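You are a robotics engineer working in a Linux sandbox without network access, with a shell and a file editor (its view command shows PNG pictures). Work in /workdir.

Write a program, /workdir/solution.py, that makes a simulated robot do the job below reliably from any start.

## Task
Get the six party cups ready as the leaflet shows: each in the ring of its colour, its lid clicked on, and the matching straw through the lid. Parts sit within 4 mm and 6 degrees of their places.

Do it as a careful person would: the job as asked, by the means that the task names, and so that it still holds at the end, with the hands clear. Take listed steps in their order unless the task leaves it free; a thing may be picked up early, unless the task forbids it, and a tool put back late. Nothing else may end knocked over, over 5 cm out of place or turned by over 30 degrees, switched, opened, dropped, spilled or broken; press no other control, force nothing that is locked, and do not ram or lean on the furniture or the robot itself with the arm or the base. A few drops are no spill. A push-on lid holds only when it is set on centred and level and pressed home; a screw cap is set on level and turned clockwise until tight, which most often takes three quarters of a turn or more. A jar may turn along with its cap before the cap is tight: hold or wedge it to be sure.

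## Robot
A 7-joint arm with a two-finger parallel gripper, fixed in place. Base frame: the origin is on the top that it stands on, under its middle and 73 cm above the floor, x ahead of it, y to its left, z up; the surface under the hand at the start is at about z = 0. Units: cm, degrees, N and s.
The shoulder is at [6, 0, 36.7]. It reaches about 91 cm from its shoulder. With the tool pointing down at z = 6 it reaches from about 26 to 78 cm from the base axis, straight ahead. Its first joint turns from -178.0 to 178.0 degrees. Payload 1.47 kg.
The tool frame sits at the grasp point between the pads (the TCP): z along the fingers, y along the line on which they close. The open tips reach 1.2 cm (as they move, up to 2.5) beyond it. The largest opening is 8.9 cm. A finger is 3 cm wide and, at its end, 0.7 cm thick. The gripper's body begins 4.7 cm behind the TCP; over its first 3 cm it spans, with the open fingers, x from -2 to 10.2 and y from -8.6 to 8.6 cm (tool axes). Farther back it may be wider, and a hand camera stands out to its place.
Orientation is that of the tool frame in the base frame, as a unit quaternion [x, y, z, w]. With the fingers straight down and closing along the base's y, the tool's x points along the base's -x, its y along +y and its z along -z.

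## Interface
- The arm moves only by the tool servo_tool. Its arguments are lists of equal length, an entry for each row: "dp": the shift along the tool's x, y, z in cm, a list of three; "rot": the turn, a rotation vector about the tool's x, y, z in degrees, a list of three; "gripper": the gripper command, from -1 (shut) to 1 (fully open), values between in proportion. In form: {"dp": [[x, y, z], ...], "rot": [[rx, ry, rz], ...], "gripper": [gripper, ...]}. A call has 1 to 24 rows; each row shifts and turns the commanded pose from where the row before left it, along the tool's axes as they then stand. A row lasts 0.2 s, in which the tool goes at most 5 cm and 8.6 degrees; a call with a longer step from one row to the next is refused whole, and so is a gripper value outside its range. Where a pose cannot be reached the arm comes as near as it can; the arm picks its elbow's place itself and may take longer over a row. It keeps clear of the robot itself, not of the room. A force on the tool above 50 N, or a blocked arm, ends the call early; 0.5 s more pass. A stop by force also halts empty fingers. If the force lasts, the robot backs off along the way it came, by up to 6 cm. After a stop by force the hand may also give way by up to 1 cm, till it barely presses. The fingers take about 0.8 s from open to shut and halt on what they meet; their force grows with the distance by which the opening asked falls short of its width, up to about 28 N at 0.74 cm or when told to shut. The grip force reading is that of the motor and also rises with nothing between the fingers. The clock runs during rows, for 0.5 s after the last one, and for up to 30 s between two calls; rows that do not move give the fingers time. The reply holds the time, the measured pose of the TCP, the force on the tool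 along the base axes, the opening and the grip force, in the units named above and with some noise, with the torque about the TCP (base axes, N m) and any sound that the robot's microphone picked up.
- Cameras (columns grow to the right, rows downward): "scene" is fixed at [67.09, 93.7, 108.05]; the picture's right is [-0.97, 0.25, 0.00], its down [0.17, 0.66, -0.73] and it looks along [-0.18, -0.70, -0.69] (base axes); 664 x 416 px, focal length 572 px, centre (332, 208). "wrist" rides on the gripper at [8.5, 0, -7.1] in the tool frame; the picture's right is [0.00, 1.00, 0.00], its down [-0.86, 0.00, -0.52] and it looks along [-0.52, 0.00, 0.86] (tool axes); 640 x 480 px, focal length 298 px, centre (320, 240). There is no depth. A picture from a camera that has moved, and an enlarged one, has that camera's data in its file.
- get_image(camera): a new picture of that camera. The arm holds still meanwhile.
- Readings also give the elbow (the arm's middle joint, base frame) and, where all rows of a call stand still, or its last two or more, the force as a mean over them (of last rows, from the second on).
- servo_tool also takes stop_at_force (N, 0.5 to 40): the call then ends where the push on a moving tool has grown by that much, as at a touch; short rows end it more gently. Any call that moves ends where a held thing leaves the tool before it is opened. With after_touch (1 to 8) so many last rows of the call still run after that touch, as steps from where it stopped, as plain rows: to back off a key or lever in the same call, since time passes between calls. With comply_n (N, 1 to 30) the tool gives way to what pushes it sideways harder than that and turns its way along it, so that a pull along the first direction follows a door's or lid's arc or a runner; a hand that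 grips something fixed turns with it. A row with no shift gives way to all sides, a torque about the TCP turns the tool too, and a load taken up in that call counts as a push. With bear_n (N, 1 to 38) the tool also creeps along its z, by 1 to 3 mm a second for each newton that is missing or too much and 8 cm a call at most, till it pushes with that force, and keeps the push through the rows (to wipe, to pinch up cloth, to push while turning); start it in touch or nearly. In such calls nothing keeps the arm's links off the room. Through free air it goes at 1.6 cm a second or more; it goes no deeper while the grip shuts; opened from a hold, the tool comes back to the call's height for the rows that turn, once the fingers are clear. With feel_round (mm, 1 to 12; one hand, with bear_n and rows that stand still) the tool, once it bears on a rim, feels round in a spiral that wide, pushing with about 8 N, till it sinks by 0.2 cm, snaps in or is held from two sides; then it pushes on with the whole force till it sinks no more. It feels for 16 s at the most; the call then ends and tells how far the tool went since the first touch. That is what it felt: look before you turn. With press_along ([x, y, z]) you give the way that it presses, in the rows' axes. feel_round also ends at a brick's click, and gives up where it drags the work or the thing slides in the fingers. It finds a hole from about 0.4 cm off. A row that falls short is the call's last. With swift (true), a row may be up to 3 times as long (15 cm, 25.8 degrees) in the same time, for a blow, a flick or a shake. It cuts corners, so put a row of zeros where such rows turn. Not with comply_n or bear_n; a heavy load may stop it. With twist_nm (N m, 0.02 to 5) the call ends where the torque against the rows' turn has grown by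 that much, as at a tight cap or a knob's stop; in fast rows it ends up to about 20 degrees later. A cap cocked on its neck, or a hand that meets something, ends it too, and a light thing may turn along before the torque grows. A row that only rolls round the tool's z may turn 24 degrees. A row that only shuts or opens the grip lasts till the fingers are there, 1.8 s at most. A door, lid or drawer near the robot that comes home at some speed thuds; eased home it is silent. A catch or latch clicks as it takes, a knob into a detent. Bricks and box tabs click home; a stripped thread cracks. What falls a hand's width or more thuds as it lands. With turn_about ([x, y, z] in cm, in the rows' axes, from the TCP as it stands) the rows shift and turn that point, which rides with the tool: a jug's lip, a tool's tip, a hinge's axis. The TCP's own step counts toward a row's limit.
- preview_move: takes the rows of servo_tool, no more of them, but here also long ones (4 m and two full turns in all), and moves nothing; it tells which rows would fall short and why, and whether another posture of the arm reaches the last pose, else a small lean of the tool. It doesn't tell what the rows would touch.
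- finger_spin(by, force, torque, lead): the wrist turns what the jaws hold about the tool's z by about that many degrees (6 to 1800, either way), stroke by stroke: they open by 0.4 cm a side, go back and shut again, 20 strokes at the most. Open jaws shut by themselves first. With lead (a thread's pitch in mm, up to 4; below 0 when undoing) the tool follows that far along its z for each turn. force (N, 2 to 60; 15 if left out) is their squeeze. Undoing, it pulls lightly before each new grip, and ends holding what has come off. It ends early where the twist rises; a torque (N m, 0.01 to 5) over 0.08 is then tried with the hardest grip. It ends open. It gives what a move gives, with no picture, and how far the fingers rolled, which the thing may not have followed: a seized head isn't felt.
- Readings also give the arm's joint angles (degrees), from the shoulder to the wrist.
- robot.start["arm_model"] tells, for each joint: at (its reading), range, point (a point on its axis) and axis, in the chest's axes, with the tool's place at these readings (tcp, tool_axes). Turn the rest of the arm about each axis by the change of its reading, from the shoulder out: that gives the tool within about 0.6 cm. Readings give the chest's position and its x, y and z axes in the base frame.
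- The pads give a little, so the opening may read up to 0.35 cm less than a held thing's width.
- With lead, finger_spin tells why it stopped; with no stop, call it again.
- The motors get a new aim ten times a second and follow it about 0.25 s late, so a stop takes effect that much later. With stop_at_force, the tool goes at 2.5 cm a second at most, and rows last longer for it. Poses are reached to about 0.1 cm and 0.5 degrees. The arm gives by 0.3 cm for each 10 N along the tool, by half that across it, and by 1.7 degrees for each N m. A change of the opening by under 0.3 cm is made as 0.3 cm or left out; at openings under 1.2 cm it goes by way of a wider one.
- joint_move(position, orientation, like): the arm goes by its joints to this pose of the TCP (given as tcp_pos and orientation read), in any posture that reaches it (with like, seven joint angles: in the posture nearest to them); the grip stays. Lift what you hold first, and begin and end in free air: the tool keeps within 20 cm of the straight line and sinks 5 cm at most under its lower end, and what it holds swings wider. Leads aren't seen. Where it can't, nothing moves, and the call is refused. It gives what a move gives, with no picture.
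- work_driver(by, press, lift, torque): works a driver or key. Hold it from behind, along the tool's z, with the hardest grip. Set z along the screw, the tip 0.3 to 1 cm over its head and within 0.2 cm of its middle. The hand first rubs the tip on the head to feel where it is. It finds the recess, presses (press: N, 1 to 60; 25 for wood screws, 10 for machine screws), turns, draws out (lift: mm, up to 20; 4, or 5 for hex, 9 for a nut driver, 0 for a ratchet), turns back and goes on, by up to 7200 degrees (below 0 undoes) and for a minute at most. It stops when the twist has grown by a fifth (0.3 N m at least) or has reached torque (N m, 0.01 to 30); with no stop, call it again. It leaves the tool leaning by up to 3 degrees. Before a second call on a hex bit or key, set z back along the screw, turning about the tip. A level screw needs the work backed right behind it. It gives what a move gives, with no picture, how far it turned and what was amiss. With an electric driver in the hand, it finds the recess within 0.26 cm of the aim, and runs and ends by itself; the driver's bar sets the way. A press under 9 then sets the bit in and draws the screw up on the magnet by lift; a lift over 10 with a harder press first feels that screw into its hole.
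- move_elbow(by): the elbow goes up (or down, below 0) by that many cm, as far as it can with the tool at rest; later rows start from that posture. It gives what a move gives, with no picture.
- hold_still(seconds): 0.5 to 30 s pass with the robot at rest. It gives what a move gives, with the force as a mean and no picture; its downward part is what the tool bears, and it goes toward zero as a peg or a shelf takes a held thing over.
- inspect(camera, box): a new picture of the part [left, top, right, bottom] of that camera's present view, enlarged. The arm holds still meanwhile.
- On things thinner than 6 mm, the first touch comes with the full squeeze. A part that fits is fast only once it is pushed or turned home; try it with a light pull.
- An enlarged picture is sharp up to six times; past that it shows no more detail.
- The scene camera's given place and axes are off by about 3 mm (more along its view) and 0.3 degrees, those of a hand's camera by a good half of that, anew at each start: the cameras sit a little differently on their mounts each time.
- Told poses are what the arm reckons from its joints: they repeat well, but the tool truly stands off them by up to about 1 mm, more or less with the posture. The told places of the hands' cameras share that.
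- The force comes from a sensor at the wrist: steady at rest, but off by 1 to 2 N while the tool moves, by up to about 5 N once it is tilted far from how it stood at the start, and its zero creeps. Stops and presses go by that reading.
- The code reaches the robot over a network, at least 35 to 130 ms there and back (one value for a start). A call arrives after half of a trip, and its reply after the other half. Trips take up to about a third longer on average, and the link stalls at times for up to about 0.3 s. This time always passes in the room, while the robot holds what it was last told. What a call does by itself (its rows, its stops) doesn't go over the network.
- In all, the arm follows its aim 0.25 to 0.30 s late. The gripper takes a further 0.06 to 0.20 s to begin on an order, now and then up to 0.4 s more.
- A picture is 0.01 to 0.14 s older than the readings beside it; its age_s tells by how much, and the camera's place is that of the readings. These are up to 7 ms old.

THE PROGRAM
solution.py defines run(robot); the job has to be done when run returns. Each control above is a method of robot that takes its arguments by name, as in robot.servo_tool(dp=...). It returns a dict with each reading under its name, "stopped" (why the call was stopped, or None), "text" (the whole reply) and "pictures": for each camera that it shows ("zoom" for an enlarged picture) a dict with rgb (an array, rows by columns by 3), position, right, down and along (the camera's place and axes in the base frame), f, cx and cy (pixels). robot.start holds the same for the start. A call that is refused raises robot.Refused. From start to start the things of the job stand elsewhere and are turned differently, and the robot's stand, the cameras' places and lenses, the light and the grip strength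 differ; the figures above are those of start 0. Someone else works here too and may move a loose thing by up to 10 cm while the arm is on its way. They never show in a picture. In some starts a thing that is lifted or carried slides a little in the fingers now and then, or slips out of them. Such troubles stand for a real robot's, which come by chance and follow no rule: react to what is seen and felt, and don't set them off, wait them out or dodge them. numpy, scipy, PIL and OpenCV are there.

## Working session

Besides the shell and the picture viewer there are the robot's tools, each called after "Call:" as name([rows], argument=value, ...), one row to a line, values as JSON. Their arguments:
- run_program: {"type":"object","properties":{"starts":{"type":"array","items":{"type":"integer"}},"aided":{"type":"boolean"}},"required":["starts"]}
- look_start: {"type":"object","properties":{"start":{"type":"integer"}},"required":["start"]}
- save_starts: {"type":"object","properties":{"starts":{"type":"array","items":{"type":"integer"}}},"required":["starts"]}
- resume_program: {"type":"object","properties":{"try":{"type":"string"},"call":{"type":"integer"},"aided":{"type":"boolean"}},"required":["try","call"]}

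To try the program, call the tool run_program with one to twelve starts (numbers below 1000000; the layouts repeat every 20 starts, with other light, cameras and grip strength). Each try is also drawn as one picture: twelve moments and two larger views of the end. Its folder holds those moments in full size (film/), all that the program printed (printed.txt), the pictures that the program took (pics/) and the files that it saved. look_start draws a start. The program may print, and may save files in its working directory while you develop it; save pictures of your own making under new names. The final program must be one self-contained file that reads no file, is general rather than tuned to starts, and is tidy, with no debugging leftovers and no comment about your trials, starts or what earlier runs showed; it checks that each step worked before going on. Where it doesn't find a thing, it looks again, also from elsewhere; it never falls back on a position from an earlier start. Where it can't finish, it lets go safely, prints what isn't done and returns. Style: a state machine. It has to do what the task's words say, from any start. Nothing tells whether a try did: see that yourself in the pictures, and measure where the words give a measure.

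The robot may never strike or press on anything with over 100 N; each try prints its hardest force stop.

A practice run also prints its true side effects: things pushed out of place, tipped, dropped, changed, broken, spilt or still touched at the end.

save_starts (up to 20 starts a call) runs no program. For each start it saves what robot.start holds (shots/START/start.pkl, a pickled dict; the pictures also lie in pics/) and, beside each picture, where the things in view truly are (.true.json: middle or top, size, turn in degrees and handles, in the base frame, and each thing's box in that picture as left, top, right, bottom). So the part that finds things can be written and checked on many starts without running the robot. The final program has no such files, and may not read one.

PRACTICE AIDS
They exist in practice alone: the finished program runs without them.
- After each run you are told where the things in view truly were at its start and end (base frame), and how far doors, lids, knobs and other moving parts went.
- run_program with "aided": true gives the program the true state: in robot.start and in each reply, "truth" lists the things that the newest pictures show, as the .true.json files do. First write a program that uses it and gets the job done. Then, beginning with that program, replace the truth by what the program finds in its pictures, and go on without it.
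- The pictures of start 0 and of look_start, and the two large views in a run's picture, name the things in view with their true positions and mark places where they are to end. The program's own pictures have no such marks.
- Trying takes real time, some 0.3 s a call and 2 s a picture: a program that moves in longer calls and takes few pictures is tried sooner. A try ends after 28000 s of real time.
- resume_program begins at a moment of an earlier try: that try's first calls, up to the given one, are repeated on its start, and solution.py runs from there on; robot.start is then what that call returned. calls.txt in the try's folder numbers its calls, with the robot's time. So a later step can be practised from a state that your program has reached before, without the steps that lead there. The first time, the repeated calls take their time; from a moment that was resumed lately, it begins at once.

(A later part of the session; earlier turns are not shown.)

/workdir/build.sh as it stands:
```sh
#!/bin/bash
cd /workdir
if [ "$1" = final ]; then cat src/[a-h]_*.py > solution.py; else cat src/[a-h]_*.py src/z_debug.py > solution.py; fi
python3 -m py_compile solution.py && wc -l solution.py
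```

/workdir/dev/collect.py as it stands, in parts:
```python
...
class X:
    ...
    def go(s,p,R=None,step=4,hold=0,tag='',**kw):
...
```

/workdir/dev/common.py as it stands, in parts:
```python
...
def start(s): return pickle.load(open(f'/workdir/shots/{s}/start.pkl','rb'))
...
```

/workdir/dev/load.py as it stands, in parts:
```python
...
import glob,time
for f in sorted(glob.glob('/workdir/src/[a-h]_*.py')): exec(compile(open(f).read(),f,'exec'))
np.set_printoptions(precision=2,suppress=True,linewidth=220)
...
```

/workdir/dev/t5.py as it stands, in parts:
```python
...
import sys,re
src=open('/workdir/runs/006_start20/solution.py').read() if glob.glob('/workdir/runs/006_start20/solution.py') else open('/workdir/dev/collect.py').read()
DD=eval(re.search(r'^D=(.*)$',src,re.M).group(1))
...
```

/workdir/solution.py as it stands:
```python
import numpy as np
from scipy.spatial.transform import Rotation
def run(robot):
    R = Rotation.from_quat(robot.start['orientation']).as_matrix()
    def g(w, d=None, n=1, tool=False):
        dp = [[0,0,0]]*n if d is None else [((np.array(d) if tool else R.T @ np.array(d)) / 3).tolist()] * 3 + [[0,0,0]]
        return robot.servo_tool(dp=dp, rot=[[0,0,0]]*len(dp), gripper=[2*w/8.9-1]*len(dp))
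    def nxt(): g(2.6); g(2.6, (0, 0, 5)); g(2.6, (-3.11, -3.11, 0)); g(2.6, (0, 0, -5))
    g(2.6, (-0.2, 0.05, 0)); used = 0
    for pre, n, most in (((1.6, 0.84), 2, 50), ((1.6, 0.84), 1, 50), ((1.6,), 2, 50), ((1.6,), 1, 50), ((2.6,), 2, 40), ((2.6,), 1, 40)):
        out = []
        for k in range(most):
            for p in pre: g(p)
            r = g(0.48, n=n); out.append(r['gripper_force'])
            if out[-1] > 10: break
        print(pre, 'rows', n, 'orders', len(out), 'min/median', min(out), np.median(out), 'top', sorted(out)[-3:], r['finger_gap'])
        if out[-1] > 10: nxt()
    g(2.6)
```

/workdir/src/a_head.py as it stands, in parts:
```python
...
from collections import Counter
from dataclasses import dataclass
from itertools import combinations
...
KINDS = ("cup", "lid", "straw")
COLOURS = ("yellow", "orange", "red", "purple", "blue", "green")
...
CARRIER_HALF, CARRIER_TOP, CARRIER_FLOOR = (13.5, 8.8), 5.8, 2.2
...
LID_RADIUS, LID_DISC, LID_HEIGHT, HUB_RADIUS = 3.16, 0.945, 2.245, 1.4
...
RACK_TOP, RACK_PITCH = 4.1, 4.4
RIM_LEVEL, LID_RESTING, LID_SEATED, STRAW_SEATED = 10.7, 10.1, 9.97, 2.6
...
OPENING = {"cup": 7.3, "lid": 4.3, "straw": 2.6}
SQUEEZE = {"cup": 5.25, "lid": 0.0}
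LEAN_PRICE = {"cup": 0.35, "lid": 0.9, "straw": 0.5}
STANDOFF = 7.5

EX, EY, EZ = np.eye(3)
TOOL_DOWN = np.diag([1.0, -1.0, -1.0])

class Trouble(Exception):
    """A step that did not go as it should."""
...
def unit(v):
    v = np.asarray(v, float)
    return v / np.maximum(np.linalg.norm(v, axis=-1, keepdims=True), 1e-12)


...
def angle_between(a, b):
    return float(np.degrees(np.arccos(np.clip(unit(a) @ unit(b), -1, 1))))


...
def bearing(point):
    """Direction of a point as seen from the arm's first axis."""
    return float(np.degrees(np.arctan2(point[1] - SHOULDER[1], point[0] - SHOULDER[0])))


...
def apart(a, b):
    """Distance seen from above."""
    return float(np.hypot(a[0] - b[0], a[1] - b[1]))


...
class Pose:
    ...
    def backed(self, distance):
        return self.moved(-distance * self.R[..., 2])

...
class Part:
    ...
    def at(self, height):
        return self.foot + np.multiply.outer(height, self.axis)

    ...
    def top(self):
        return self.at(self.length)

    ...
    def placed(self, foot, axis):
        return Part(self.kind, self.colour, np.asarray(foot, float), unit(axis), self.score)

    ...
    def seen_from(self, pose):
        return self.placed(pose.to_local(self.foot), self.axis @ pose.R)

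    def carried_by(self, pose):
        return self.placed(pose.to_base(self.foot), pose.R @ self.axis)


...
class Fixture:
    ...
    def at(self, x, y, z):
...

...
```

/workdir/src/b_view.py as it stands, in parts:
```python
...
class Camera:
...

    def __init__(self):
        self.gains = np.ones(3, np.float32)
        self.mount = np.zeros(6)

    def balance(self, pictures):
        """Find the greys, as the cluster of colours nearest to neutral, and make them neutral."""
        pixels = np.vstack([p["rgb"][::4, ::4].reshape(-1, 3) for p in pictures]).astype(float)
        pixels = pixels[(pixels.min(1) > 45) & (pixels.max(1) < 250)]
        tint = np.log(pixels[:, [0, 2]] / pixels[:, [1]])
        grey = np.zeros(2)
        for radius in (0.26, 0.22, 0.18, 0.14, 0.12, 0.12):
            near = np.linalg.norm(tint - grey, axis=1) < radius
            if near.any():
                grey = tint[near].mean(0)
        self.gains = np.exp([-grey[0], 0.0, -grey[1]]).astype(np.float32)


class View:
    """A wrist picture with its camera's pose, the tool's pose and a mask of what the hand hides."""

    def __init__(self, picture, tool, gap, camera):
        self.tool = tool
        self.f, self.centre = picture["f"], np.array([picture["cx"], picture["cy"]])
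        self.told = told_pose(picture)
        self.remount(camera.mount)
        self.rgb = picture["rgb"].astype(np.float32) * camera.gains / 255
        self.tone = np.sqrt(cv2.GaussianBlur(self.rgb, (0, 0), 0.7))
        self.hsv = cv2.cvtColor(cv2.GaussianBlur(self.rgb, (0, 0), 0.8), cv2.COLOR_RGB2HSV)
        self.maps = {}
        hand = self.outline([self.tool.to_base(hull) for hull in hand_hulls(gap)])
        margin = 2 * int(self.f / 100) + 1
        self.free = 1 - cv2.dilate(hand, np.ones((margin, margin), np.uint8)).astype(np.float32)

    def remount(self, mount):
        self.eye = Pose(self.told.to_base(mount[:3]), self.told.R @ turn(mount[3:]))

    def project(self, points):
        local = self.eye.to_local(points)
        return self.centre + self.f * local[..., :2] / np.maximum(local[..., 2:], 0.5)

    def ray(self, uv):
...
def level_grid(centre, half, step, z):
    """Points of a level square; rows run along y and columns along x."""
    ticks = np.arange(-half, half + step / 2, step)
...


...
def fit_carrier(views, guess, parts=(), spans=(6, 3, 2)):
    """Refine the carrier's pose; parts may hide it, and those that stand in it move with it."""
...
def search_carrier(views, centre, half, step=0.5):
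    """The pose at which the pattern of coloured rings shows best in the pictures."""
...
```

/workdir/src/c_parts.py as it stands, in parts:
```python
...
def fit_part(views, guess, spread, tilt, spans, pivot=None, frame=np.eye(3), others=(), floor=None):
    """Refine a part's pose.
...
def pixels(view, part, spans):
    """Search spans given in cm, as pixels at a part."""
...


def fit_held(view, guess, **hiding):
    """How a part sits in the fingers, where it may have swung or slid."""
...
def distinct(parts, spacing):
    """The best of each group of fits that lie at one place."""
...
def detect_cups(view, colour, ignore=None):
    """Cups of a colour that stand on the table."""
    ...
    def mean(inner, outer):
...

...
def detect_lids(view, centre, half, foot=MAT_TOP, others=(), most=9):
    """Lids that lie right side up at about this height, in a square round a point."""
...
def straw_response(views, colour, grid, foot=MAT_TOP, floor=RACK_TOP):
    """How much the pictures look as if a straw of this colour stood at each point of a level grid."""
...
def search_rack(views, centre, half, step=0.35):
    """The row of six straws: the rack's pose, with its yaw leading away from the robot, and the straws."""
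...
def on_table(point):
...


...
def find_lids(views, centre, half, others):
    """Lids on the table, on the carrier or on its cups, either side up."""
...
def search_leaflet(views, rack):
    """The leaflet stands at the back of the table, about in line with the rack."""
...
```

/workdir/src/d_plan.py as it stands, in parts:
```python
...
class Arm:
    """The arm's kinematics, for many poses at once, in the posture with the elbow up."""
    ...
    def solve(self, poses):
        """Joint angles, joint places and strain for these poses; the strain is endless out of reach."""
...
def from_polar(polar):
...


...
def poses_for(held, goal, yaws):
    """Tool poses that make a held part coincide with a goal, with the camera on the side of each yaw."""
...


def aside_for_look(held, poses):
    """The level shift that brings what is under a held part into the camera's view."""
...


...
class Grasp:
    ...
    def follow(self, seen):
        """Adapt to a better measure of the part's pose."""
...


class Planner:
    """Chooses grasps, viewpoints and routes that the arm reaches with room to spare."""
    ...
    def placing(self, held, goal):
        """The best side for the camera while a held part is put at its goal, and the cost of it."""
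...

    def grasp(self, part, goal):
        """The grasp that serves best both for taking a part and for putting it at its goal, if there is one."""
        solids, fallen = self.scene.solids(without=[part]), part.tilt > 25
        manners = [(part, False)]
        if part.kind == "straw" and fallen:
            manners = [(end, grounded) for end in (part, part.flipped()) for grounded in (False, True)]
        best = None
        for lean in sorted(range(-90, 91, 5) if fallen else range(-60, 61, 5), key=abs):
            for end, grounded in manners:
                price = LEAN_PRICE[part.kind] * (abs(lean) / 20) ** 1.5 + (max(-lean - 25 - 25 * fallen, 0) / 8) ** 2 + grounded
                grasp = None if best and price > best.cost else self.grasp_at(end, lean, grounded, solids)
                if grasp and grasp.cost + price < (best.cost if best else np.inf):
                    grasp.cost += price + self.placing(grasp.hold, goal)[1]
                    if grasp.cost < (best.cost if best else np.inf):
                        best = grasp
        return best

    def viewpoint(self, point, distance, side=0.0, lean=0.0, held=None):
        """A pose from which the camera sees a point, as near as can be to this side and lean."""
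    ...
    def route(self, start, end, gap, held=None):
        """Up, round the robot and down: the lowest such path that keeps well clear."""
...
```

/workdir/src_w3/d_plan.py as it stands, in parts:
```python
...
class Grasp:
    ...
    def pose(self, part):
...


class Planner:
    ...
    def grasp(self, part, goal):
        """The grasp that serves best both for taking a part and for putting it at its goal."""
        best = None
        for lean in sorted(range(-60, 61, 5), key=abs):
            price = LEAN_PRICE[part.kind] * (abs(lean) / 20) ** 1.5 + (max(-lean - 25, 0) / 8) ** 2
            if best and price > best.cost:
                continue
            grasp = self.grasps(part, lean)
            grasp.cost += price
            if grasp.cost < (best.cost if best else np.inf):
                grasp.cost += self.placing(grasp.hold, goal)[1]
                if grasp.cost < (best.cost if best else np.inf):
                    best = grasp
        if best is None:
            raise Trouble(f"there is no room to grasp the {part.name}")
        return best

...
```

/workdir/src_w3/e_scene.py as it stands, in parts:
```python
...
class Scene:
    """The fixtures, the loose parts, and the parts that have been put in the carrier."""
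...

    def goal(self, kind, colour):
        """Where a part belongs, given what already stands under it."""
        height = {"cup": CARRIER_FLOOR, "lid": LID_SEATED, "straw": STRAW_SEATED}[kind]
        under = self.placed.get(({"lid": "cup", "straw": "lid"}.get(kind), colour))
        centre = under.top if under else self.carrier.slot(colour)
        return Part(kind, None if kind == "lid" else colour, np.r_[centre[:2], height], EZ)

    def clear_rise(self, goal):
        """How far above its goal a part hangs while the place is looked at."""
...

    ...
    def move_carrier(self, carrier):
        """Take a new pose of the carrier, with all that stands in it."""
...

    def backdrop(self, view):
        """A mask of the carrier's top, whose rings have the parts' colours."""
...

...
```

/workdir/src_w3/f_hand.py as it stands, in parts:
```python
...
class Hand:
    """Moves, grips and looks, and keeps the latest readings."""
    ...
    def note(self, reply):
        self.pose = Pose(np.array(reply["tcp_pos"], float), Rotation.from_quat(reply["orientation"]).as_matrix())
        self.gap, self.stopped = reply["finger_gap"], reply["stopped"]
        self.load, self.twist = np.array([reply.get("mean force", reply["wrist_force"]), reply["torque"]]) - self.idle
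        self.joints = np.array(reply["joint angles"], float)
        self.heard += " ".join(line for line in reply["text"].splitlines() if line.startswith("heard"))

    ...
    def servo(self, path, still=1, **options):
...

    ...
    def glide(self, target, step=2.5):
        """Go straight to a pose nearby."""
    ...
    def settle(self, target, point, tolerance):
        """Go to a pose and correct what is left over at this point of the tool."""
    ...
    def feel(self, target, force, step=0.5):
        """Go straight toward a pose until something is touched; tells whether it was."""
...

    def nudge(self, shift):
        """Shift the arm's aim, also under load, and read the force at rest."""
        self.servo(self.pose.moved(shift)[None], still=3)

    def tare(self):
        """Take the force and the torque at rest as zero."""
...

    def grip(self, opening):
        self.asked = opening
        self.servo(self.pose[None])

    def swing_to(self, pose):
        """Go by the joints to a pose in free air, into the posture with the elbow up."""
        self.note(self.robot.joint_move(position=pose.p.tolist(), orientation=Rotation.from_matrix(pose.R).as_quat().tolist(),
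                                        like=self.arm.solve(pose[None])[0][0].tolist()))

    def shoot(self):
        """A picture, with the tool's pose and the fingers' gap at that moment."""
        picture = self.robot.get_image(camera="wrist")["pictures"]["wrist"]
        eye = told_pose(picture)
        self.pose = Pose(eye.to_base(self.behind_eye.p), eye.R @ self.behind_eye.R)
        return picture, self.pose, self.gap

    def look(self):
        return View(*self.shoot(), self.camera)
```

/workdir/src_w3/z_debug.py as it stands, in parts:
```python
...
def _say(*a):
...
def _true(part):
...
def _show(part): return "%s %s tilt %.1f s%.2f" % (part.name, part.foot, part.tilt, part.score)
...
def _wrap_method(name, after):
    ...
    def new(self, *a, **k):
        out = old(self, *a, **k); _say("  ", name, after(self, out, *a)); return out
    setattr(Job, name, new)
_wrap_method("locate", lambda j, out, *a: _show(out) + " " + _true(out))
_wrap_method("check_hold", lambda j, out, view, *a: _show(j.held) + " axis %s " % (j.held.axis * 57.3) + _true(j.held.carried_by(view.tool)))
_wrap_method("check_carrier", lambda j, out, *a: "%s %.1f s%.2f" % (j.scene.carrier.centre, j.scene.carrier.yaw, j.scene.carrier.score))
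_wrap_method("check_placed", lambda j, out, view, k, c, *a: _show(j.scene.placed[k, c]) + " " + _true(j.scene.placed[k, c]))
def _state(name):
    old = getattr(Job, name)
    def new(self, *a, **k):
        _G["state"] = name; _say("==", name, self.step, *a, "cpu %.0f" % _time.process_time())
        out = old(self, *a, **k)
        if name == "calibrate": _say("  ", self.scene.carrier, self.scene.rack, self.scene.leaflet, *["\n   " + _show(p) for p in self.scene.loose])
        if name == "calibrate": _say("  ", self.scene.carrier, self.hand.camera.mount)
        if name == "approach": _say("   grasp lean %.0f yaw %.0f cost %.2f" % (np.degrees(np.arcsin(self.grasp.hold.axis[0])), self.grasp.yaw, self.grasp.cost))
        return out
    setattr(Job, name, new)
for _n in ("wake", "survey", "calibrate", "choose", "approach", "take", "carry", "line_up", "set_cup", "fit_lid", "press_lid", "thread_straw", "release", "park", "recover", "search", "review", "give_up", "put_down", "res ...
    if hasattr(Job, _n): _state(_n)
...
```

```bash
cd /workdir && cat > dev/ed.py <<'E'
def sub(p, old, new, cnt=1):
    s=open(p).read(); assert old in s, (p, old); open(p,'w').write(s.replace(old,new,cnt))
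def between(p, a, b, new):
    s=open(p).read(); i=s.index(a); j=s.index(b,i) if b else len(s); open(p,'w').write(s[:i]+new+s[j:])
A,B,C,D,E,F,G,Z=['/workdir/src/'+n for n in ('a_head.py','b_view.py','c_parts.py','d_plan.py','e_scene.py','f_hand.py','g_job.py','z_debug.py')]
E
cat > src/g_job.py <<'E'


# ---------------------------------------------------------------- the job

SURVEY_RADIUS, SURVEY_HEIGHT = 38.0, 40.0
SURVEY = ((-70, -90), (-25, -90), (20, -90), (45, 90), (0, 90), (-45, 90))
CALIBRATION = ((120, 0), (40, 10), (-40, -10), (-120, 0))
HUB_LEVEL = LID_SEATED + LID_HEIGHT
ENTRY = {"cup": CARRIER_TOP + 0.8, "lid": RIM_LEVEL + 0.6, "straw": HUB_LEVEL + 0.4}
CONVINCING = {"cup": 0.35, "lid": 0.55, "straw": 0.3}
MOST_STATES = 70


class Job:
    """The state machine: each state is a method that returns the next state."""

    def __init__(self, robot):
        arm = Arm(robot.start)
        self.robot, self.hand, self.scene = robot, Hand(robot, arm), Scene()
        self.planner = Planner(arm, self.scene)
        self.steps = [(kind, colour) for kind in KINDS for colour in COLOURS]
        self.step = self.part = self.grasp = self.held = self.goal = self.yaw = self.way_back = None
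        self.overview, self.inspected = [], False
        self.states, self.troubles = Counter(), Counter()

    def run(self):
        state = self.wake
        while state:
            self.states[self.step] += 1
            if self.states[self.step] > MOST_STATES:
                state = self.give_up
            try:
                state = state()
            except (Trouble, self.robot.Refused) as trouble:
                print(f"Trouble: {trouble}.")
                self.troubles[self.step] += 1
                state = self.recover
            self.planner.whim = min(0.2 * self.troubles[self.step], 1.5)

    def travel(self, pose):
        self.way_back = None
        self.hand.follow(self.planner.route(self.hand.pose, pose, self.hand.gap, self.held))

    def look_at(self, point, distance, side, lean=0.0):
        self.travel(self.planner.viewpoint(point, distance, side, lean, self.held))
        return self.hand.look()

    # Getting to know the table.

    def wake(self):
        self.hand.glide(self.hand.pose.moved(max(SURVEY_HEIGHT - 2 - self.hand.pose.p[2], 0.5) * EZ))
        self.straighten()
        return self.survey

    def straighten(self):
        self.hand.swing_to(from_polar([SURVEY_RADIUS, bearing(self.hand.pose.p), SURVEY_HEIGHT, 0, 0, 0]))

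    def sweep(self):
        """Pictures of the whole table from high up."""
        shots = []
        for azimuth, side in SURVEY:
            azimuth += self.planner.whim * self.planner.chance.uniform(-8, 8)
            self.travel(from_polar([SURVEY_RADIUS, azimuth, SURVEY_HEIGHT, side, 0, 0]))
            shots.append(self.hand.shoot())
        if not self.overview:
            self.hand.camera.balance([shot[0] for shot in shots])
        return [View(*shot, self.hand.camera) for shot in shots]

    def survey(self):
        self.scene.forget()
        self.overview = self.sweep()
        self.scene.map(self.overview)
        return self.calibrate

    def calibrate(self):
        scene, camera = self.scene, self.hand.camera
        views = [self.look_at(scene.carrier.at(0, 0, CARRIER_TOP), 28, side, lean) for side, lean in CALIBRATION]
        carrier = calibrate(views, scene.carrier, camera)
        if carrier.score < 0.6:
            raise Trouble("the carrier's rings are not seen well")
        for view in self.overview:
            view.remount(camera.mount)
        scene.map(self.overview)
        scene.carrier, scene.homes = carrier, [part.placed(part.foot, EZ) for part in scene.loose if part.tilt < 5]
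        return self.choose

    # Finding a part.

    def choose(self):
        left = [step for step in self.steps if step not in self.scene.placed]
        if not left:
            return self.finish if self.inspected else self.inspect
        self.step = left[0]
        self.goal = self.scene.goal(*self.step)
        parts = [part for part in self.scene.loose if part.name == self.goal.name]
        if not parts or self.goal.name in self.scene.lost:
            return self.search
        self.part = min(parts, key=lambda part: apart(part.foot, self.goal.foot))
        return self.approach

    def search(self):
        """Look for a part round where it was lost, and then all over the table."""
        scene, wanted = self.scene, self.goal
        centre = np.r_[scene.lost.pop(wanted.name, scene.likely_place(wanted))[:2], 3.0]
        views = [self.look_at(centre, 36, side) for side in (-100, 0, 100)]
        found = scene.find(wanted, views, centre, 26)
        if not found:
            found = scene.find(wanted, views + self.sweep(), np.array([35.0, -5.0, 0.0]), 55)
        if not found:
            raise Trouble(f"the {wanted.name} is not to be seen")
        scene.loose.append(found)
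        self.part = found
        return self.approach

    def locate(self, view, part, slack):
        """Measure a loose part from near by, allowing for about this much of a shift."""
        others = self.scene.near(part)
        guesses, floor = [part], None
        if part.kind == "straw" and part.tilt < 25:
            floor = part.foot[2] + RACK_TOP
            grid = level_grid(part.foot, 1.6 * slack, 0.1, 0.0)
            response = straw_response([view], part.colour, grid, part.foot[2], floor)
            guesses.append(part.placed(grid.reshape(-1, 3)[response.argmax()] + part.foot[2] * EZ, EZ))
        elif part.kind == "straw":
            guesses += [part.placed(part.foot + k * slack * unit(np.cross(EZ, part.axis)), part.axis) for k in (-0.6, 0.6)]
        elif part.kind == "lid":
            guesses += [lid for lid in detect_lids(view, part.foot, 2, part.foot[2], most=3) if apart(lid.foot, part.foot) < 3]
        elif part.tilt < 25 and part.foot[2] < 1.5:
            guesses += detect_cups(view, part.colour, self.scene.backdrop(view))
        shift, lift, tilt = {"cup": (1.0, 0.25, 8), "lid": (0.5, 0.15, 5), "straw": (0.5, 0.08, 1.5)}[part.kind]
        spread, spans = slack * np.array([shift, shift, lift]), pixels(view, part, shift * np.array([0.8, 0.5, 0.25, 0, 0]))
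        seen = max((fit_part([view], guess, spread, slack * tilt, spans, others=others, floor=floor) for guess in guesses),
                   key=lambda fit: fit.score)
        if seen.score < CONVINCING[part.kind]:
            self.scene.lose(part)
            raise Trouble(f"the {part.name} is not where it was")
        moved = np.linalg.norm(seen.middle - part.middle) > 1.2 * slack or angle_between(seen.axis, part.axis) > 6
        part.foot, part.axis, part.score = seen.foot, seen.axis, seen.score
        return not moved

    # Taking it.

    def approach(self):
        hand, part, planner = self.hand, self.part, self.planner
        self.grasp = planner.grasp(part, [self.goal]) or planner.grasp(part, self.scene.free_homes(part))
        if not self.grasp:
            self.scene.lose(part)
            raise Trouble(f"there is no room to grasp the {part.name}")
        part.foot, part.axis = self.grasp.part.foot, self.grasp.part.axis
        hand.asked = OPENING[part.kind]
        self.travel(self.grasp.pose.backed(STANDOFF))
        return self.take if self.locate(hand.look(), part, 1.0) else self.approach

    def take(self):
        hand, part, grasp = self.hand, self.part, self.grasp
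        grasp.follow(part)
        self.way_back = grasp.pose.backed(STANDOFF)
        short = 0.7 * grasp.grounded
        hand.settle(grasp.pose.backed(4.5), np.zeros(3), 0.15)
        if hand.feel(grasp.pose.backed(short), 6.0):
            raise Trouble(f"the fingers met something at the {part.name}")
        if not self.locate(hand.look(), part, 0.4):
            raise Trouble(f"the {part.name} has moved")
        grasp.follow(part)
        hand.settle(grasp.pose.backed(short), np.zeros(3), 0.1)
        if grasp.grounded:
            hand.touch_down(grasp.pose.moved(-0.15 * EZ))
        sideways = hand.pose.R[:, 1]
        held = part.seen_from(hand.pose.moved((part.at(part.length - 1) - hand.pose.p) @ sideways * sideways))
        hand.pinch() if part.kind == "straw" else hand.grip(SQUEEZE[part.kind])
        if not hand.holds(part.kind):
            hand.grip(OPENING[part.kind])
            raise Trouble(f"the fingers missed the {part.name}")
        self.held, self.way_back = held, hand.pose.moved(grasp.way_out * STANDOFF)
        self.scene.loose.remove(part)
        hand.glide(self.way_back, 2.0)
        return self.carry

    def check_hold(self, view, **hiding):
        """Measure how the held part sits in the fingers; tells whether that is about as before."""
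        before = self.held.carried_by(view.tool)
        seen = fit_held(view, before, **hiding)
        shown, felt = seen.score > CONVINCING[seen.kind], self.hand.holds(seen.kind)
        if not felt and not (shown and seen.kind == "straw"):
            self.held = None
            self.scene.lose(before)
            raise Trouble(f"the {seen.name} has left the fingers")
        if not shown:
            raise Trouble(f"the {seen.name} is not seen well in the fingers")
        self.held = seen.seen_from(view.tool)
        return angle_between(seen.axis, before.axis) < 6

    # Putting it in its place.

    def pose_at(self, height):
        """The tool's pose with the held part over its goal and its foot at this height."""
        return poses_for(self.held, self.goal.placed(np.r_[self.goal.foot[:2], height], EZ), self.yaw)

    def foot_height(self):
        return self.held.carried_by(self.hand.pose).foot[2]

    def in_hand(self, view):
        return [self.held.carried_by(view.tool)] if self.held else []

    def carry(self):
        self.goal = self.scene.goal(*self.step)
        self.yaw, cost = self.planner.placing(self.held, self.goal)
        if not np.isfinite(cost):
            return self.put_down
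        above = self.pose_at(self.goal.foot[2] + self.scene.clear_rise(self.goal))
        self.travel(above.moved(aside_for_look(self.held, above)))
        view = self.hand.look()
        steady = self.check_hold(view)
        if not (self.check_carrier([view]) and self.check_base(view)) and not self.inspected:
            return self.inspect
        before, self.goal = self.goal, self.scene.goal(*self.step)
        return self.line_up if steady and apart(before.foot, self.goal.foot) < 1.0 else self.carry

    def check_carrier(self, views, guess=None):
        parts = self.scene.parts() + [part for view in views for part in self.in_hand(view)]
        carrier = fit_carrier(views, guess or self.scene.carrier, parts)
        if carrier.score > 0.4:
            self.scene.move_carrier(carrier)
        return carrier.score > 0.4

    def check_base(self, view):
        """Measure the cup that a lid goes on, or the lid that a straw goes through."""
        kind, colour = self.step
        return kind == "cup" or self.check_placed([view], KINDS[KINDS.index(kind) - 1], colour)

    def check_placed(self, views, kind, colour):
        """Measure a part that stands in the carrier; tells whether it sits as it should."""
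        part = self.scene.placed[kind, colour]
        others = [other for other in self.scene.near(part) if apart(other.foot, part.foot) > 3 or other.top[2] > part.top[2]]
        others += [held for view in views for held in self.in_hand(view)]
        floor = {"cup": CARRIER_TOP + 0.3, "lid": None, "straw": HUB_LEVEL + 0.2}[kind]
        pivot, spread = (HUB_LEVEL - STRAW_SEATED, (0.1, 0.1, 0.4)) if kind == "straw" else (part.length, (0.3, 0.3, 0.06))
        seen = fit_part(views, part, spread, 1.5, pixels(views[0], part, (0.5, 0.3, 0, 0)), pivot, others=others, floor=floor)
        sits = seen.score > 0.3 and seen.tilt < 6 and np.linalg.norm(seen.middle - self.scene.goal(kind, colour).middle) < 0.5
        if sits:
            self.scene.placed[kind, colour] = seen
        return sits

    def line_up(self):
        hand, kind = self.hand, self.held.kind
        self.way_back = self.pose_at(self.foot_height())
        hand.glide(self.way_back)
        hand.glide(self.pose_at(ENTRY[kind] + 1.0))
        view = hand.look()
        if not self.check_hold(view):
            raise Trouble(f"the {self.held.name} has swung in the fingers")
        if kind == "straw" and self.check_base(view):
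            self.goal = self.scene.goal(*self.step)
        hand.settle(self.pose_at(ENTRY[kind]), self.held.foot, 0.06 if kind == "straw" else 0.15)
        return {"cup": self.set_cup, "lid": self.fit_lid, "straw": self.thread_straw}[kind]

    def set_cup(self):
        if not self.hand.feel(self.pose_at(CARRIER_FLOOR + 0.4), 5.0):
            self.hand.feel(self.pose_at(CARRIER_FLOOR - 0.3), 3.0, 0.12)
        if self.foot_height() > CARRIER_FLOOR + 0.45:
            raise Trouble("the cup does not go down into its ring")
        return self.release

    def fit_lid(self):
        """Lower the lid over the rim. Where it catches, the torque tells on which side it has to go."""
        hand = self.hand
        for _ in range(7):
            hand.settle(self.pose_at(RIM_LEVEL + 0.3), self.held.foot, 0.06)
            hand.tare()
            lowered = 0.0
            for depth in (self.foot_height() - RIM_LEVEL + 0.25, 0.15, 0.12):
                hand.nudge(-depth * EZ)
                lowered += depth
                if hand.load[2] > 2.2:
                    break
            if not hand.holds("lid"):
                break
            if self.foot_height() < LID_RESTING + 0.25:
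                return self.press_lid
            twist = 100 * hand.twist - np.cross(self.held.carried_by(hand.pose).foot - hand.pose.p, hand.load)
            self.goal = self.goal.placed(self.goal.foot + 0.1 * unit(np.cross(EZ, twist)), EZ)
            hand.nudge(lowered * EZ)
            self.check_hold(hand.look())
        raise Trouble("the lid does not go over the cup's rim")

    def press_lid(self):
        """Press step by step till the lid clicks, and keep the arm from yielding sideways."""
        hand = self.hand
        start, pushed, drift, hand.heard = hand.pose.p, np.zeros(3), np.zeros(3), ""
        while "snap" not in hand.heard and hand.load[2] < 40 and pushed[2] > -3.5:
            drift = 0.5 * drift + (0.7 * (start - hand.pose.p) + 0.012 * hand.load) * [1, 1, 0]
            shift = drift.clip(-0.2, 0.2) - 0.25 * EZ
            hand.nudge(shift)
            pushed += shift
        hand.nudge(pushed * (hand.pose.p[2] - start[2] - pushed[2]) / min(pushed[2], -0.25))
        if "snap" not in hand.heard:
            raise Trouble("the lid did not click")
        return self.release

    def thread_straw(self):
        """Put the tip a little way into the hole, see that it went in, and go on down."""
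        hand = self.hand
        hand.feel(self.pose_at(HUB_LEVEL - 1.1), 4.0, 0.2)
        steady = self.check_hold(hand.look(), floor=HUB_LEVEL + 0.2)
        if not steady or self.foot_height() > HUB_LEVEL - 0.55:
            raise Trouble("the straw missed the hole")
        hand.feel(self.pose_at(STRAW_SEATED), 4.0)
        if self.foot_height() > HUB_LEVEL - 4:
            raise Trouble("the straw does not go down")
        return self.release

    def let_go(self):
        self.hand.grip(OPENING[self.held.kind])
        self.held, self.way_back = None, self.hand.pose.moved(STANDOFF * EZ)

    def release(self):
        self.let_go()
        self.scene.placed[self.step], self.inspected = self.goal, False
        self.hand.glide(self.way_back)
        return self.choose if self.check_placed([self.hand.look()], *self.step) else self.inspect

    def inspect(self):
        """Look at the carrier from three sides. What does not sit as it should has to be done again."""
        scene = self.scene
        centre = scene.carrier.at(0, 0, LID_SEATED)
        views = [self.look_at(centre, 28, side) for side in (-100, 0, 100)]
        if not (self.check_carrier(views) or self.check_carrier(views, search_carrier(views, centre, 16))):
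            raise Trouble("the carrier is not to be seen")
        for colour in COLOURS:
            for kind in reversed(KINDS):
                if (kind, colour) in scene.placed:
                    if self.check_placed(views, kind, colour):
                        break
                    scene.lose(scene.placed.pop((kind, colour)))
        self.inspected = True
        if self.held:
            return self.carry if scene.ready_for(*self.step) else self.put_down
        return self.choose

    # When things go wrong.

    def recover(self):
        """Get back into free air, see what is in the fingers, and go on from there."""
        hand = self.hand
        way_back, self.way_back = self.way_back, None
        hand.glide(way_back or hand.pose.moved(np.clip(SURVEY_HEIGHT - hand.pose.p[2], 0.1, 3) * EZ))
        if hand.pose.p[2] > 22 and hand.twisted():
            self.straighten()
        if not self.scene.homes:
            return self.survey
        if not self.held:
            return self.choose
        if self.troubles[self.step] % 4 == 0 and hand.holds(self.held.kind):
            return self.put_down
        self.check_hold(hand.look())
        return self.carry

    def put_down(self):
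        """Stand the held part where one of its kind stood at first, to take it anew."""
        hand, held = self.hand, self.held
        places = [(*self.planner.placing(held, home), home) for home in self.scene.free_homes(held)]
        places = [place for place in places if np.isfinite(place[1])]
        if not places:
            raise Trouble(f"there is no room to put the {held.name} down")
        self.yaw, _, self.goal = min(places, key=lambda place: place[1])
        self.travel(self.pose_at(self.goal.foot[2] + STANDOFF))
        self.way_back = hand.pose
        if not hand.feel(self.pose_at(self.goal.foot[2] + 0.6), 5.0):
            hand.feel(self.pose_at(self.goal.foot[2] - 0.6), 3.0, 0.12)
        self.scene.loose.append(held.placed(np.r_[held.carried_by(hand.pose).foot[:2], self.goal.foot[2]], EZ))
        self.let_go()
        hand.glide(self.way_back)
        return self.choose

    def give_up(self):
        """Leave out the present step and those that build on it."""
        if not self.step:
            return self.finish()
        kind, colour = self.step
        self.steps = [step for step in self.steps if step[1] != colour or KINDS.index(step[0]) < KINDS.index(kind)]
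        self.step = None
        return self.put_down if self.held else self.choose

    def finish(self):
        with suppress(Trouble, self.robot.Refused):
            if self.held:
                self.put_down()
            self.travel(from_polar([SURVEY_RADIUS, bearing(self.hand.pose.p), SURVEY_HEIGHT, 0, 0, 0]))
        left = [f"{colour} {kind}" for kind in KINDS for colour in COLOURS if (kind, colour) not in self.scene.placed]
        print("Not done: " + ", ".join(left) + "." if left else "All six cups are ready.")


def run(robot):
    Job(robot).run()
E
python3 - <<'E'
import sys; sys.path.insert(0,'/workdir/dev')
from ed import *
sub(A,"from dataclasses import","from contextlib import suppress\nfrom dataclasses import")
sub(A,"STANDOFF = 7.5\n",'''STANDOFF = 7.5
PINCHES = (0.8, 0.78, 0.76, 0.74, 0.74) + (0.72,) * 7 + (0.7,) * 8
CONVINCING = {"cup": 0.35, "lid": 0.55, "straw": 0.3}
''')
sub(G,'CONVINCING = {"cup": 0.35, "lid": 0.55, "straw": 0.3}\n','')
sub(D,'''    def grasp(self, part, goal):
        """The grasp that serves best both for taking a part and for putting it at its goal, if there is one."""''','''    def grasp(self, part, goals):
        """The grasp that serves best both for taking a part and for putting it at one of some goals, if any does."""''')
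sub(D,"grasp.cost += price + self.placing(grasp.hold, goal)[1]","grasp.cost += price + min((self.placing(grasp.hold, goal)[1] for goal in goals), default=np.inf)")
between(E,'    def __init__','    def goal','''    def __init__(self):
        self.carrier = self.rack = self.leaflet = None
        self.loose, self.homes = [], []
        self.placed, self.lost = {}, {}

    def map(self, views):
        """Find the fixtures and the parts as they stand at the start."""
        self.carrier = fit_carrier(views, search_carrier(views, (35, 0), 50))
        self.rack, straws = search_rack(views, (25, -30), 50)
        self.leaflet = search_leaflet(views, self.rack)
        lids = distinct([lid for view in views for lid in detect_lids(view, self.rack.centre, 35) if lid.score > 0.72], 4)
        cups = []
        for colour in COLOURS:
            found = [cup for view in views for cup in detect_cups(view, colour, self.backdrop(view)) if cup.score > 0.3]
            cups += distinct(found, 3)[:1]
        self.loose = cups + lids[:6] + straws

    def find(self, wanted, views, centre, half):
        """The likeliest sighting of a part that is not among the known ones, if there is any."""
        if wanted.kind == "lid":
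            found = find_lids(views, centre, half, self.parts())
        else:
            found = (find_cups if wanted.kind == "cup" else find_straws)(views, wanted.colour, self.parts())
        found = [part for part in found if part.score > CONVINCING[part.kind] and on_table(part.middle)]
        return max(found, key=lambda part: part.score, default=None)

    def lose(self, part):
        self.loose = [other for other in self.loose if other is not part]
        self.lost[part.name] = part.middle

    def likely_place(self, wanted):
        places = [home.foot for home in self.homes if home.kind == wanted.kind]
        return np.mean(places, 0) if places else self.carrier.at(0, 0, 0)

    def free_homes(self, part):
        """Places where a part of this kind stood at first and where there is room now."""
        room = 2.0 if part.kind == "straw" else 6.5
        return [home for home in self.homes if home.kind == part.kind
                and all(other is part or apart(other.middle, home.foot) > room for other in self.loose)]

    def near(self, part):
        return [other for other in self.parts() if other is not part and apart(other.middle, part.middle) < 17]

    def ready_for(self, kind, colour):
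        return all((under, colour) in self.placed for under in KINDS[:KINDS.index(kind)])

''')
sub(G,"        self.scene.forget()\n        self.overview = self.sweep()","        self.scene = self.planner.scene = Scene()\n        self.overview = self.sweep()")
sub(F,'''        self.gap, self.stopped = reply["finger_gap"], reply["stopped"]''','''        self.gap, self.squeeze, self.stopped = reply["finger_gap"], reply["gripper_force"], reply["stopped"]''')
sub(F,'''    def nudge(self''','''    def touch_down(self, target):
        """Creep toward a pose till the tips touch, and ease off."""
        if self.feel(target, 2.5, 0.08):
            self.nudge(0.06 * EZ)

    def nudge(self''')
between(F,'    def grip(self','    def swing_to','''    def grip(self, opening):
        self.asked = opening
        self.servo(self.pose[None], still=0)

    def pinch(self):
        """Close on a straw by small degrees till it is just felt, since these jaws would crush it."""
        for opening in PINCHES:
            self.grip(1.4)
            self.grip(opening)
            if self.squeeze > 0.55:
                break

    def holds(self, kind):
        if kind == "straw":
            return self.squeeze > 0.35
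        low, high = {"cup": (5.33, 6.0), "lid": (2.4, 3.0)}[kind]
        return low < self.gap < high

    def twisted(self):
        """Whether the arm has strayed far from the posture that the routes are planned for."""
        return np.abs(self.arm.solve(self.pose[None])[0][0] - self.joints).max() > 45

''')
between(Z,'_wrap_method("locate"','def _state','''_wrap_method("locate", lambda j, out, view, part, *a: _show(part) + " " + _true(part) + " %s" % out)
_wrap_method("check_hold", lambda j, out, view, *a: _show(j.held) + " axis %s " % (j.held.axis * 57.3) + _true(j.held.carried_by(view.tool)) + " %s" % out)
_wrap_method("check_carrier", lambda j, out, *a: "%s %.1f s%.2f %s" % (j.scene.carrier.centre, j.scene.carrier.yaw, j.scene.carrier.score, out))
_wrap_method("check_placed", lambda j, out, view, k, c, *a: _show(j.scene.placed[k, c]) + " " + _true(j.scene.placed[k, c]) + " %s" % out)
''')
sub(Z,'''        out = old(self, *a, **k)
        if name == "calibrate"''','''        try: out = old(self, *a, **k)
        except Trouble as e:
            _say("!! trouble", e); raise
        if name == "search": _say("   found", _show(self.part), self.part.axis, _true(self.part))
        if name == "calibrate"''')
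sub(Z,'''        if name == "calibrate": _say("  ", self.scene.carrier, self.hand.camera.mount)\n''','')
sub(Z,'''"   grasp lean %.0f yaw %.0f cost %.2f" % (np.degrees(np.arcsin(self.grasp.hold.axis[0])), self.grasp.yaw, self.grasp.cost)''','''"   grasp lean %.0f grounded %s cost %.2f" % (np.degrees(np.arcsin(self.grasp.hold.axis[0])), self.grasp.grounded, self.grasp.cost)''')
sub(Z,'"park", "recover", "search", "review", "give_up", "put_down", "rescue", "find_carrier"','"finish", "recover", "search", "inspect", "give_up", "put_down", "turn_over"')
sub(Z,'''        if name == "search":''','''        _pk.dump(_LOOKS, open("looks.pkl", "wb")) if name == "recover" else None
        if name == "search":''')
E
cat > dev/sum.py <<'E'
#!/usr/bin/env python3
"""short summary of runs: sum.py 013"""
import sys,glob,re
for d in sorted(glob.glob('/workdir/runs/%s_*'%sys.argv[1])):
    L=open(d+'/trace.txt').read().splitlines()
    done=sum(l.startswith('== release') for l in L)
    st=None; probes=[]; snaps=[]; tr=[]; n=0; pin=[]; step=''
    for l in L:
        m=re.match(r'\s+#(\d+)',l)
        if m: n=int(m.group(1))
        if l.startswith('=='):
            st=l.split()[1]; step=' '.join(re.findall(r"'(\w+)'",l)[::-1])
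            if st=='fit_lid': probes.append(0)
            if st in('inspect','put_down','give_up','turn_over'): tr.append('#%d %s %s'%(n,st,step))
            if st=='take' and 'straw' in l: pin.append([])
        elif l.startswith('!!'): tr.append('#%d %s %s: '%(n,st,step)+re.sub(r'; the commanded.*','',l[11:])[:110])
        elif l.startswith('   found'): tr.append('   '+l[:150])
        elif st=='fit_lid' and 'check_hold' in l: probes[-1]+=1
        elif 'snap' in l: snaps.append(round(float(re.search(r'F\[(.*?)\]',l).group(1).split()[2])))
        elif st=='take' and 'straw' in step and re.search(r' n1 .* g0\.',l): pin[-1].append(re.search(r'/([\d.]+)',l).group(1))
    cpu=re.findall(r'cpu (\d+)',' '.join(L))[-1]
    print(d.split('/')[-1],'rel',done,'catch',''.join(map(str,probes)),'snap',max(snaps or [0]),'pinch',' '.join('%d:%s'%(len(p),p[-1]) for p in pin if p),'cpu',cpu,'|',open(d+'/printed.txt').read().strip().splitlines()[-1][:100])
    for t in tr[:int(sys.argv[2]) if len(sys.argv)>2 else 14]: print('     ',t)
E
./build.sh; python3 -m pyflakes solution.py 2>/dev/null | head; sed -n 1,40p dev/t5.py
```

```text
1914 solution.py
from load import *
import sys,re
src=open('/workdir/runs/006_start20/solution.py').read() if glob.glob('/workdir/runs/006_start20/solution.py') else open('/workdir/dev/collect.py').read()
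DD=eval(re.search(r'^D=(.*)$',src,re.M).group(1))
W=pickle.load(open('world.pkl','rb'))
def scene_for(L):
    sc=Scene(); d=DD[L]; w=W[L]
    sc.carrier=Fixture(np.array(d['car'][0]),d['car'][1]); sc.rack=Fixture(*w['rack']); sc.leaflet=Fixture(*w['leaflet'])
    D=[D for D in dataset() if D['layout']==L][0]; V=views_of(D)[:6]
    for k in COLOURS:
        cs=[c for v in V for c in detect_cups(v,k,v.outline([box_corners((-13.5,13.5),(-8.8,8.8),(5.8,))@turn(sc.carrier.yaw*EZ).T+np.r_[sc.carrier.centre,0]]))]
        sc.loose.append(distinct(cs,3)[0])
    sc.loose+=[Part('lid',None,f,a) for f,a in w['lids']]+search_rack(V,sc.rack.centre,18)[1]
    return sc
for L in map(int,sys.argv[1:]):
    sc=scene_for(L); arm=Arm(start(L)); P=Planner(arm,sc); cur=from_polar([38,0,40,0,0,0])
    print('layout',L)
    for kind in ('cup','lid','straw'):
        for k in COLOURS:
            t0=time.time(); goal=sc.goal(kind,k)
            c=[p for p in sc.loose if p.kind==kind and p.colour==goal.colour]; part=min(c,key=lambda p:apart(p.foot,goal.foot))
            try:
                g=P.grasp(part,goal); t1=time.time(); gp=g.pose(part); pre=gp.backed(STANDOFF)
                r1=P.route(cur,pre,OPENING[kind]); sc.loose.remove(part)
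                yaw,pc=P.placing(g.hold,goal); pp=poses_for(g.hold,goal,yaw); ab=pp.moved(sc.clear_rise(goal)*EZ); lk=ab.moved(aside_for_look(g.hold,ab))
                r2=P.route(gp.moved(gp.R@g.way_out*STANDOFF),lk,WIDTH[kind],g.hold); cur=pp.moved(STANDOFF*EZ)
                print(' ',kind,k.ljust(6),'r%.0f t%.0f lean %.0f side %.0f cost %.2f | r%.0f side %.0f cost %.2f | rows %d z%.0f, %d z%.0f | %.1fs %.1fs'%(reach(part.foot),part.tilt,np.degrees(np.arcsin(g.hold.axis[0])),to_polar(gp)[3],g.cost,reach(goal.foot),to_polar(pp)[3],pc,len(r1.p),r1.p[:,2].max(),len(r2.p),r2.p[:,2].max(),t1-t0,time.time()-t1))
            except Trouble as e:
                print(' ',kind,k,part.foot,'TROUBLE',e)
                if part in sc.loose: sc.loose.remove(part)
            sc.placed[kind,k]=goal
```

```bash
cd /workdir && python3 - <<'E'
import sys; sys.path.insert(0,'/workdir/dev')
from ed import *
sub(G,"if self.troubles[self.step] % 4 == 0 and hand.holds(self.held.kind):","if not self.step or (self.troubles[self.step] % 4 == 0 and hand.holds(self.held.kind)):")
E
./build.sh
```

```text
1914 solution.py
```

Call:
run_program(starts=[7,2], aided=true)

```text
start 7: the program ran to its end; ended at 4087 s after 2736 calls; force stops 0; side effects: none; picture: runs/020_start7/film.png
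truly, at the start (base frame, cm): cup carrier middle [42.2, 1.2, 2.9], turned -29.0 degrees; party cup middle [48.8, 26.7, 4.6], turned -145.0 degrees; party straw middle [34.1, -26.8, 8.1], turned -135.0 degrees; party cup middle [82.1, 26.2, 4.9], turned -120.0 degrees; party straw middle [24.7, -36.1, 8.1], turned -135.0 degrees; party cup middle [68.5, 17.7, 4.9], turned 47.0 degrees; party straw middle [40.3, -20.6, 8.1], turned -135.0 degrees; party cup middle [71.6, 35.6, 4.9], turned -18.0 degrees; party straw middle [27.8, -33.0, 8.1], turned -135.0 degrees; party cup middle [59.0, 34.4, 4.9], turned -4.0 degrees; party straw middle [37.2, -23.7, 8.1], turned -135.0 degrees; party cup middle [55.9, 16.7, 4.9], turned -99.0 degrees; party straw middle [30.9, -29.9, 8.1], turned -135.0 degrees; cup lid middle [23.7, -6.1, 1.7], turned -135.0 degrees; cup lid middle [17.0, -12.7, 1.7], turned -135.0 degrees; cup lid middle [10.3, -19.4, 1.7], turned -135.0 degrees
truly, at the end (base frame, cm): cup carrier middle [42.3, 1.2, 2.9], turned -29.0 degrees; party cup middle [37.1, 8.7, 6.5], turned -174.0 degrees; party straw middle [17.5, -29.9, 1.0], turned -136.0 degrees; party cup middle [44.3, 4.8, 6.5], turned 150.0 degrees; party straw middle [54.7, 12.0, 0.4], turned 88.0 degrees; party cup middle [51.4, 0.8, 6.5], turned 29.0 degrees; party straw middle [51.5, 0.8, 10.1], turned -139.0 degrees; party cup middle [33.1, 1.4, 6.5], turned 62.0 degrees; party straw middle [36.3, 8.0, 12.6], turned 162.0 degrees; party cup middle [40.2, -2.5, 6.5], turned -109.0 degrees; party straw middle [40.0, -2.5, 10.1], turned -93.0 degrees; party cup middle [47.2, -6.5, 6.5], turned -91.0 degrees; party straw middle [47.1, -6.6, 10.1], turned -24.0 degrees; cup lid middle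 [44.3, 4.8, 11.1], turned -79.0 degrees; cup lid middle [37.1, 8.7, 11.1], turned -90.0 degrees; cup lid middle [40.2, -2.5, 11.1], turned -44.0 degrees
the fingers missed the orange straw.
Trouble: the fingers missed the orange straw.
Trouble: the fingers missed the orange straw.
Trouble: the fingers missed the orange straw.
Trouble: the fingers missed the orange straw.
Trouble: the fingers missed the orange straw.
Trouble: the fingers missed the orange straw.
Trouble: the fingers missed the orange straw.
Trouble: the orange straw is not where it was.
Trouble: the fingers missed the orange straw.
Trouble: the fingers missed the orange straw.
Trouble: the fingers missed the orange straw.
Trouble: the fingers missed the orange straw.
Trouble: the red straw has left the fingers.
Trouble: the fingers met something at the red straw.
Trouble: the fingers met something at the red straw.
Trouble: the fingers met something at the red straw.
Trouble: the fingers met something at the red straw.
Trouble: the fingers met something at the red straw.
Trouble: the fingers met something at the red straw.
Trouble: the fingers met something at the red straw.
Trouble: the fingers met something at the red straw.
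Trouble: the purple straw is not to be seen.
Trouble: the purple straw is not to be seen.
Trouble: the purple straw is not to be seen.
Trouble: the purple straw is not to be seen.
Trouble: there is no room to grasp the purple straw.
Trouble: the purple straw is not to be seen.
Trouble: the purple straw is not to be seen.
Trouble: the purple straw is not to be seen.
Trouble: the purple straw is not to be seen.
Trouble: the purple straw is not where it was.
Trouble: the purple straw is not to be seen.
Trouble: the purple straw is not to be seen.
Trouble: the purple straw is not to be seen.
Trouble: there is no room to grasp the purple straw.
Trouble: the purple straw is not to be seen.
Trouble: the purple straw is not to be seen.
Trouble: the purple straw is not where it was.
Trouble: there is no room to grasp the purple straw.
Trouble: the purple straw is not to be seen.
Trouble: the straw missed the hole.
Trouble: the green straw is not where it was.
Trouble: the green straw is not where it was.
Trouble: the green straw is not where it was.
Trouble: the green straw is not where it was.
Trouble: the green straw is not where it was.
Trouble: the green straw is not where it was.
Trouble: the green straw is not where it was.
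Trouble: the green straw is not where it was.
Trouble: the green straw is not where it was.
Trouble: the green straw is not where it was.
Not done: orange straw, red straw, purple straw, green straw.

start 2: the program ran to its end; ended at 4607 s after 2865 calls; force stops 0; side effects: none; picture: runs/020_start2/film.png
truly, at the start (base frame, cm): cup carrier middle [30.2, -23.8, 2.9], turned 172.0 degrees; party cup middle [39.0, -2.5, 4.9], turned 120.0 degrees; party straw middle [40.5, -55.3, 8.1], turned -90.0 degrees; party straw middle [40.5, -68.5, 8.1], turned -90.0 degrees; party cup middle [27.6, 5.0, 4.9], turned 2.0 degrees; party straw middle [40.5, -46.5, 8.1], turned -90.0 degrees; party cup middle [46.4, 8.5, 4.9], turned -81.0 degrees; party straw middle [40.5, -64.1, 8.1], turned -90.0 degrees; party cup middle [43.2, 19.2, 4.6], turned 92.0 degrees; party straw middle [40.5, -50.9, 8.1], turned -90.0 degrees; party cup middle [24.6, -7.5, 4.9], turned 2.0 degrees; party straw middle [40.5, -59.7, 8.1], turned -90.0 degrees; cup lid middle [18.5, -48.1, 1.7], turned -90.0 degrees; cup lid middle [18.5, -57.5, 1.7], turned -90.0 degrees; cup lid middle [18.5, -66.9, 1.7], turned -90.0 degrees; cup lid middle [28.5, -48.1, 1.7], turned -90.0 degrees
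truly, at the end (base frame, cm): cup carrier middle [30.3, -23.8, 2.9], turned 172.0 degrees; party cup middle [38.1, -29.4, 7.0], turned 78.0 degrees; party straw middle [43.5, -40.7, 0.4], turned 33.0 degrees; party cup middle [29.7, -27.8, 6.5], turned 126.0 degrees; party straw middle [41.6, -41.2, 0.8], turned 89.0 degrees; party cup middle [21.6, -26.9, 6.8], turned -82.0 degrees; party straw middle [17.0, -37.2, 0.4], turned 39.0 degrees; party cup middle [39.1, -21.0, 6.5], turned -143.0 degrees; party straw middle [39.2, -20.9, 10.1], turned -33.0 degrees; party cup middle [31.3, -19.2, 7.0], turned 2.0 degrees; party straw middle [32.8, -54.8, 2.8], turned 113.0 degrees; party cup middle [22.7, -18.5, 6.5], turned -45.0 degrees; party straw middle [26.3, -36.8, 3.8], turned 158.0 degrees; cup lid middle [21.3, -27.8, 11.4], turned -103.0 degrees; cup lid middle [22.7, -18.5, 11.1], turned -45.0 degrees; cup lid middle [39.1, -21.0, 11.1], turned -27.0 degrees
cup is not to be seen.
Trouble: the yellow cup is not to be seen.
Trouble: the straw missed the hole.
Trouble: the straw missed the hole.
Trouble: the straw does not go down.
Trouble: the orange straw has swung in the fingers.
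Trouble: the orange straw is not where it was.
Trouble: the straw missed the hole.
Trouble: the orange straw has swung in the fingers.
Trouble: the straw missed the hole.
Trouble: the orange straw is not where it was.
Trouble: the orange straw is not to be seen.
Trouble: there is no room to grasp the orange straw.
Trouble: there is no room to grasp the orange straw.
Trouble: there is no room to grasp the orange straw.
Trouble: there is no room to grasp the orange straw.
Trouble: the straw missed the hole.
Trouble: there is no room to grasp the red straw.
Trouble: there is no room to grasp the red straw.
Trouble: there is no room to grasp the red straw.
Trouble: there is no room to grasp the red straw.
Trouble: there is no room to grasp the red straw.
Trouble: there is no room to grasp the red straw.
Trouble: there is no room to grasp the red straw.
Trouble: there is no room to grasp the red straw.
Trouble: there is no room to grasp the red straw.
Trouble: there is no room to grasp the red straw.
Trouble: there is no room to grasp the red straw.
Trouble: there is no room to grasp the red straw.
Trouble: there is no room to grasp the red straw.
Trouble: there is no room to grasp the red straw.
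Trouble: the straw missed the hole.
Trouble: the straw does not go down.
Trouble: the straw missed the hole.
Trouble: the arm fell short.
Trouble: the arm fell short.
Trouble: the purple straw is not to be seen.
Trouble: the purple straw is not to be seen.
Trouble: the purple straw is not to be seen.
Trouble: the purple straw is not where it was.
Trouble: the arm cannot follow the route.
Trouble: the purple straw is not where it was.
Trouble: the purple straw is not seen well in the fingers.
solution.py:1213: RuntimeWarning: invalid value encountered in scalar subtract
  cost += 6 * max(nearness.max() - ends, 0) + 0.6 * nearness.sum()
Trouble: there is no clear route.
Trouble: there is no clear route.
Trouble: there is no clear route.
Trouble: the fingers met something at the blue straw.
Trouble: the straw does not go down.
Trouble: the blue straw has left the fingers.
Trouble: the straw missed the hole.
Trouble: the blue straw is not where it was.
Not done: yellow cup, yellow lid, yellow straw, orange straw, red straw, purple straw, blue straw.
```

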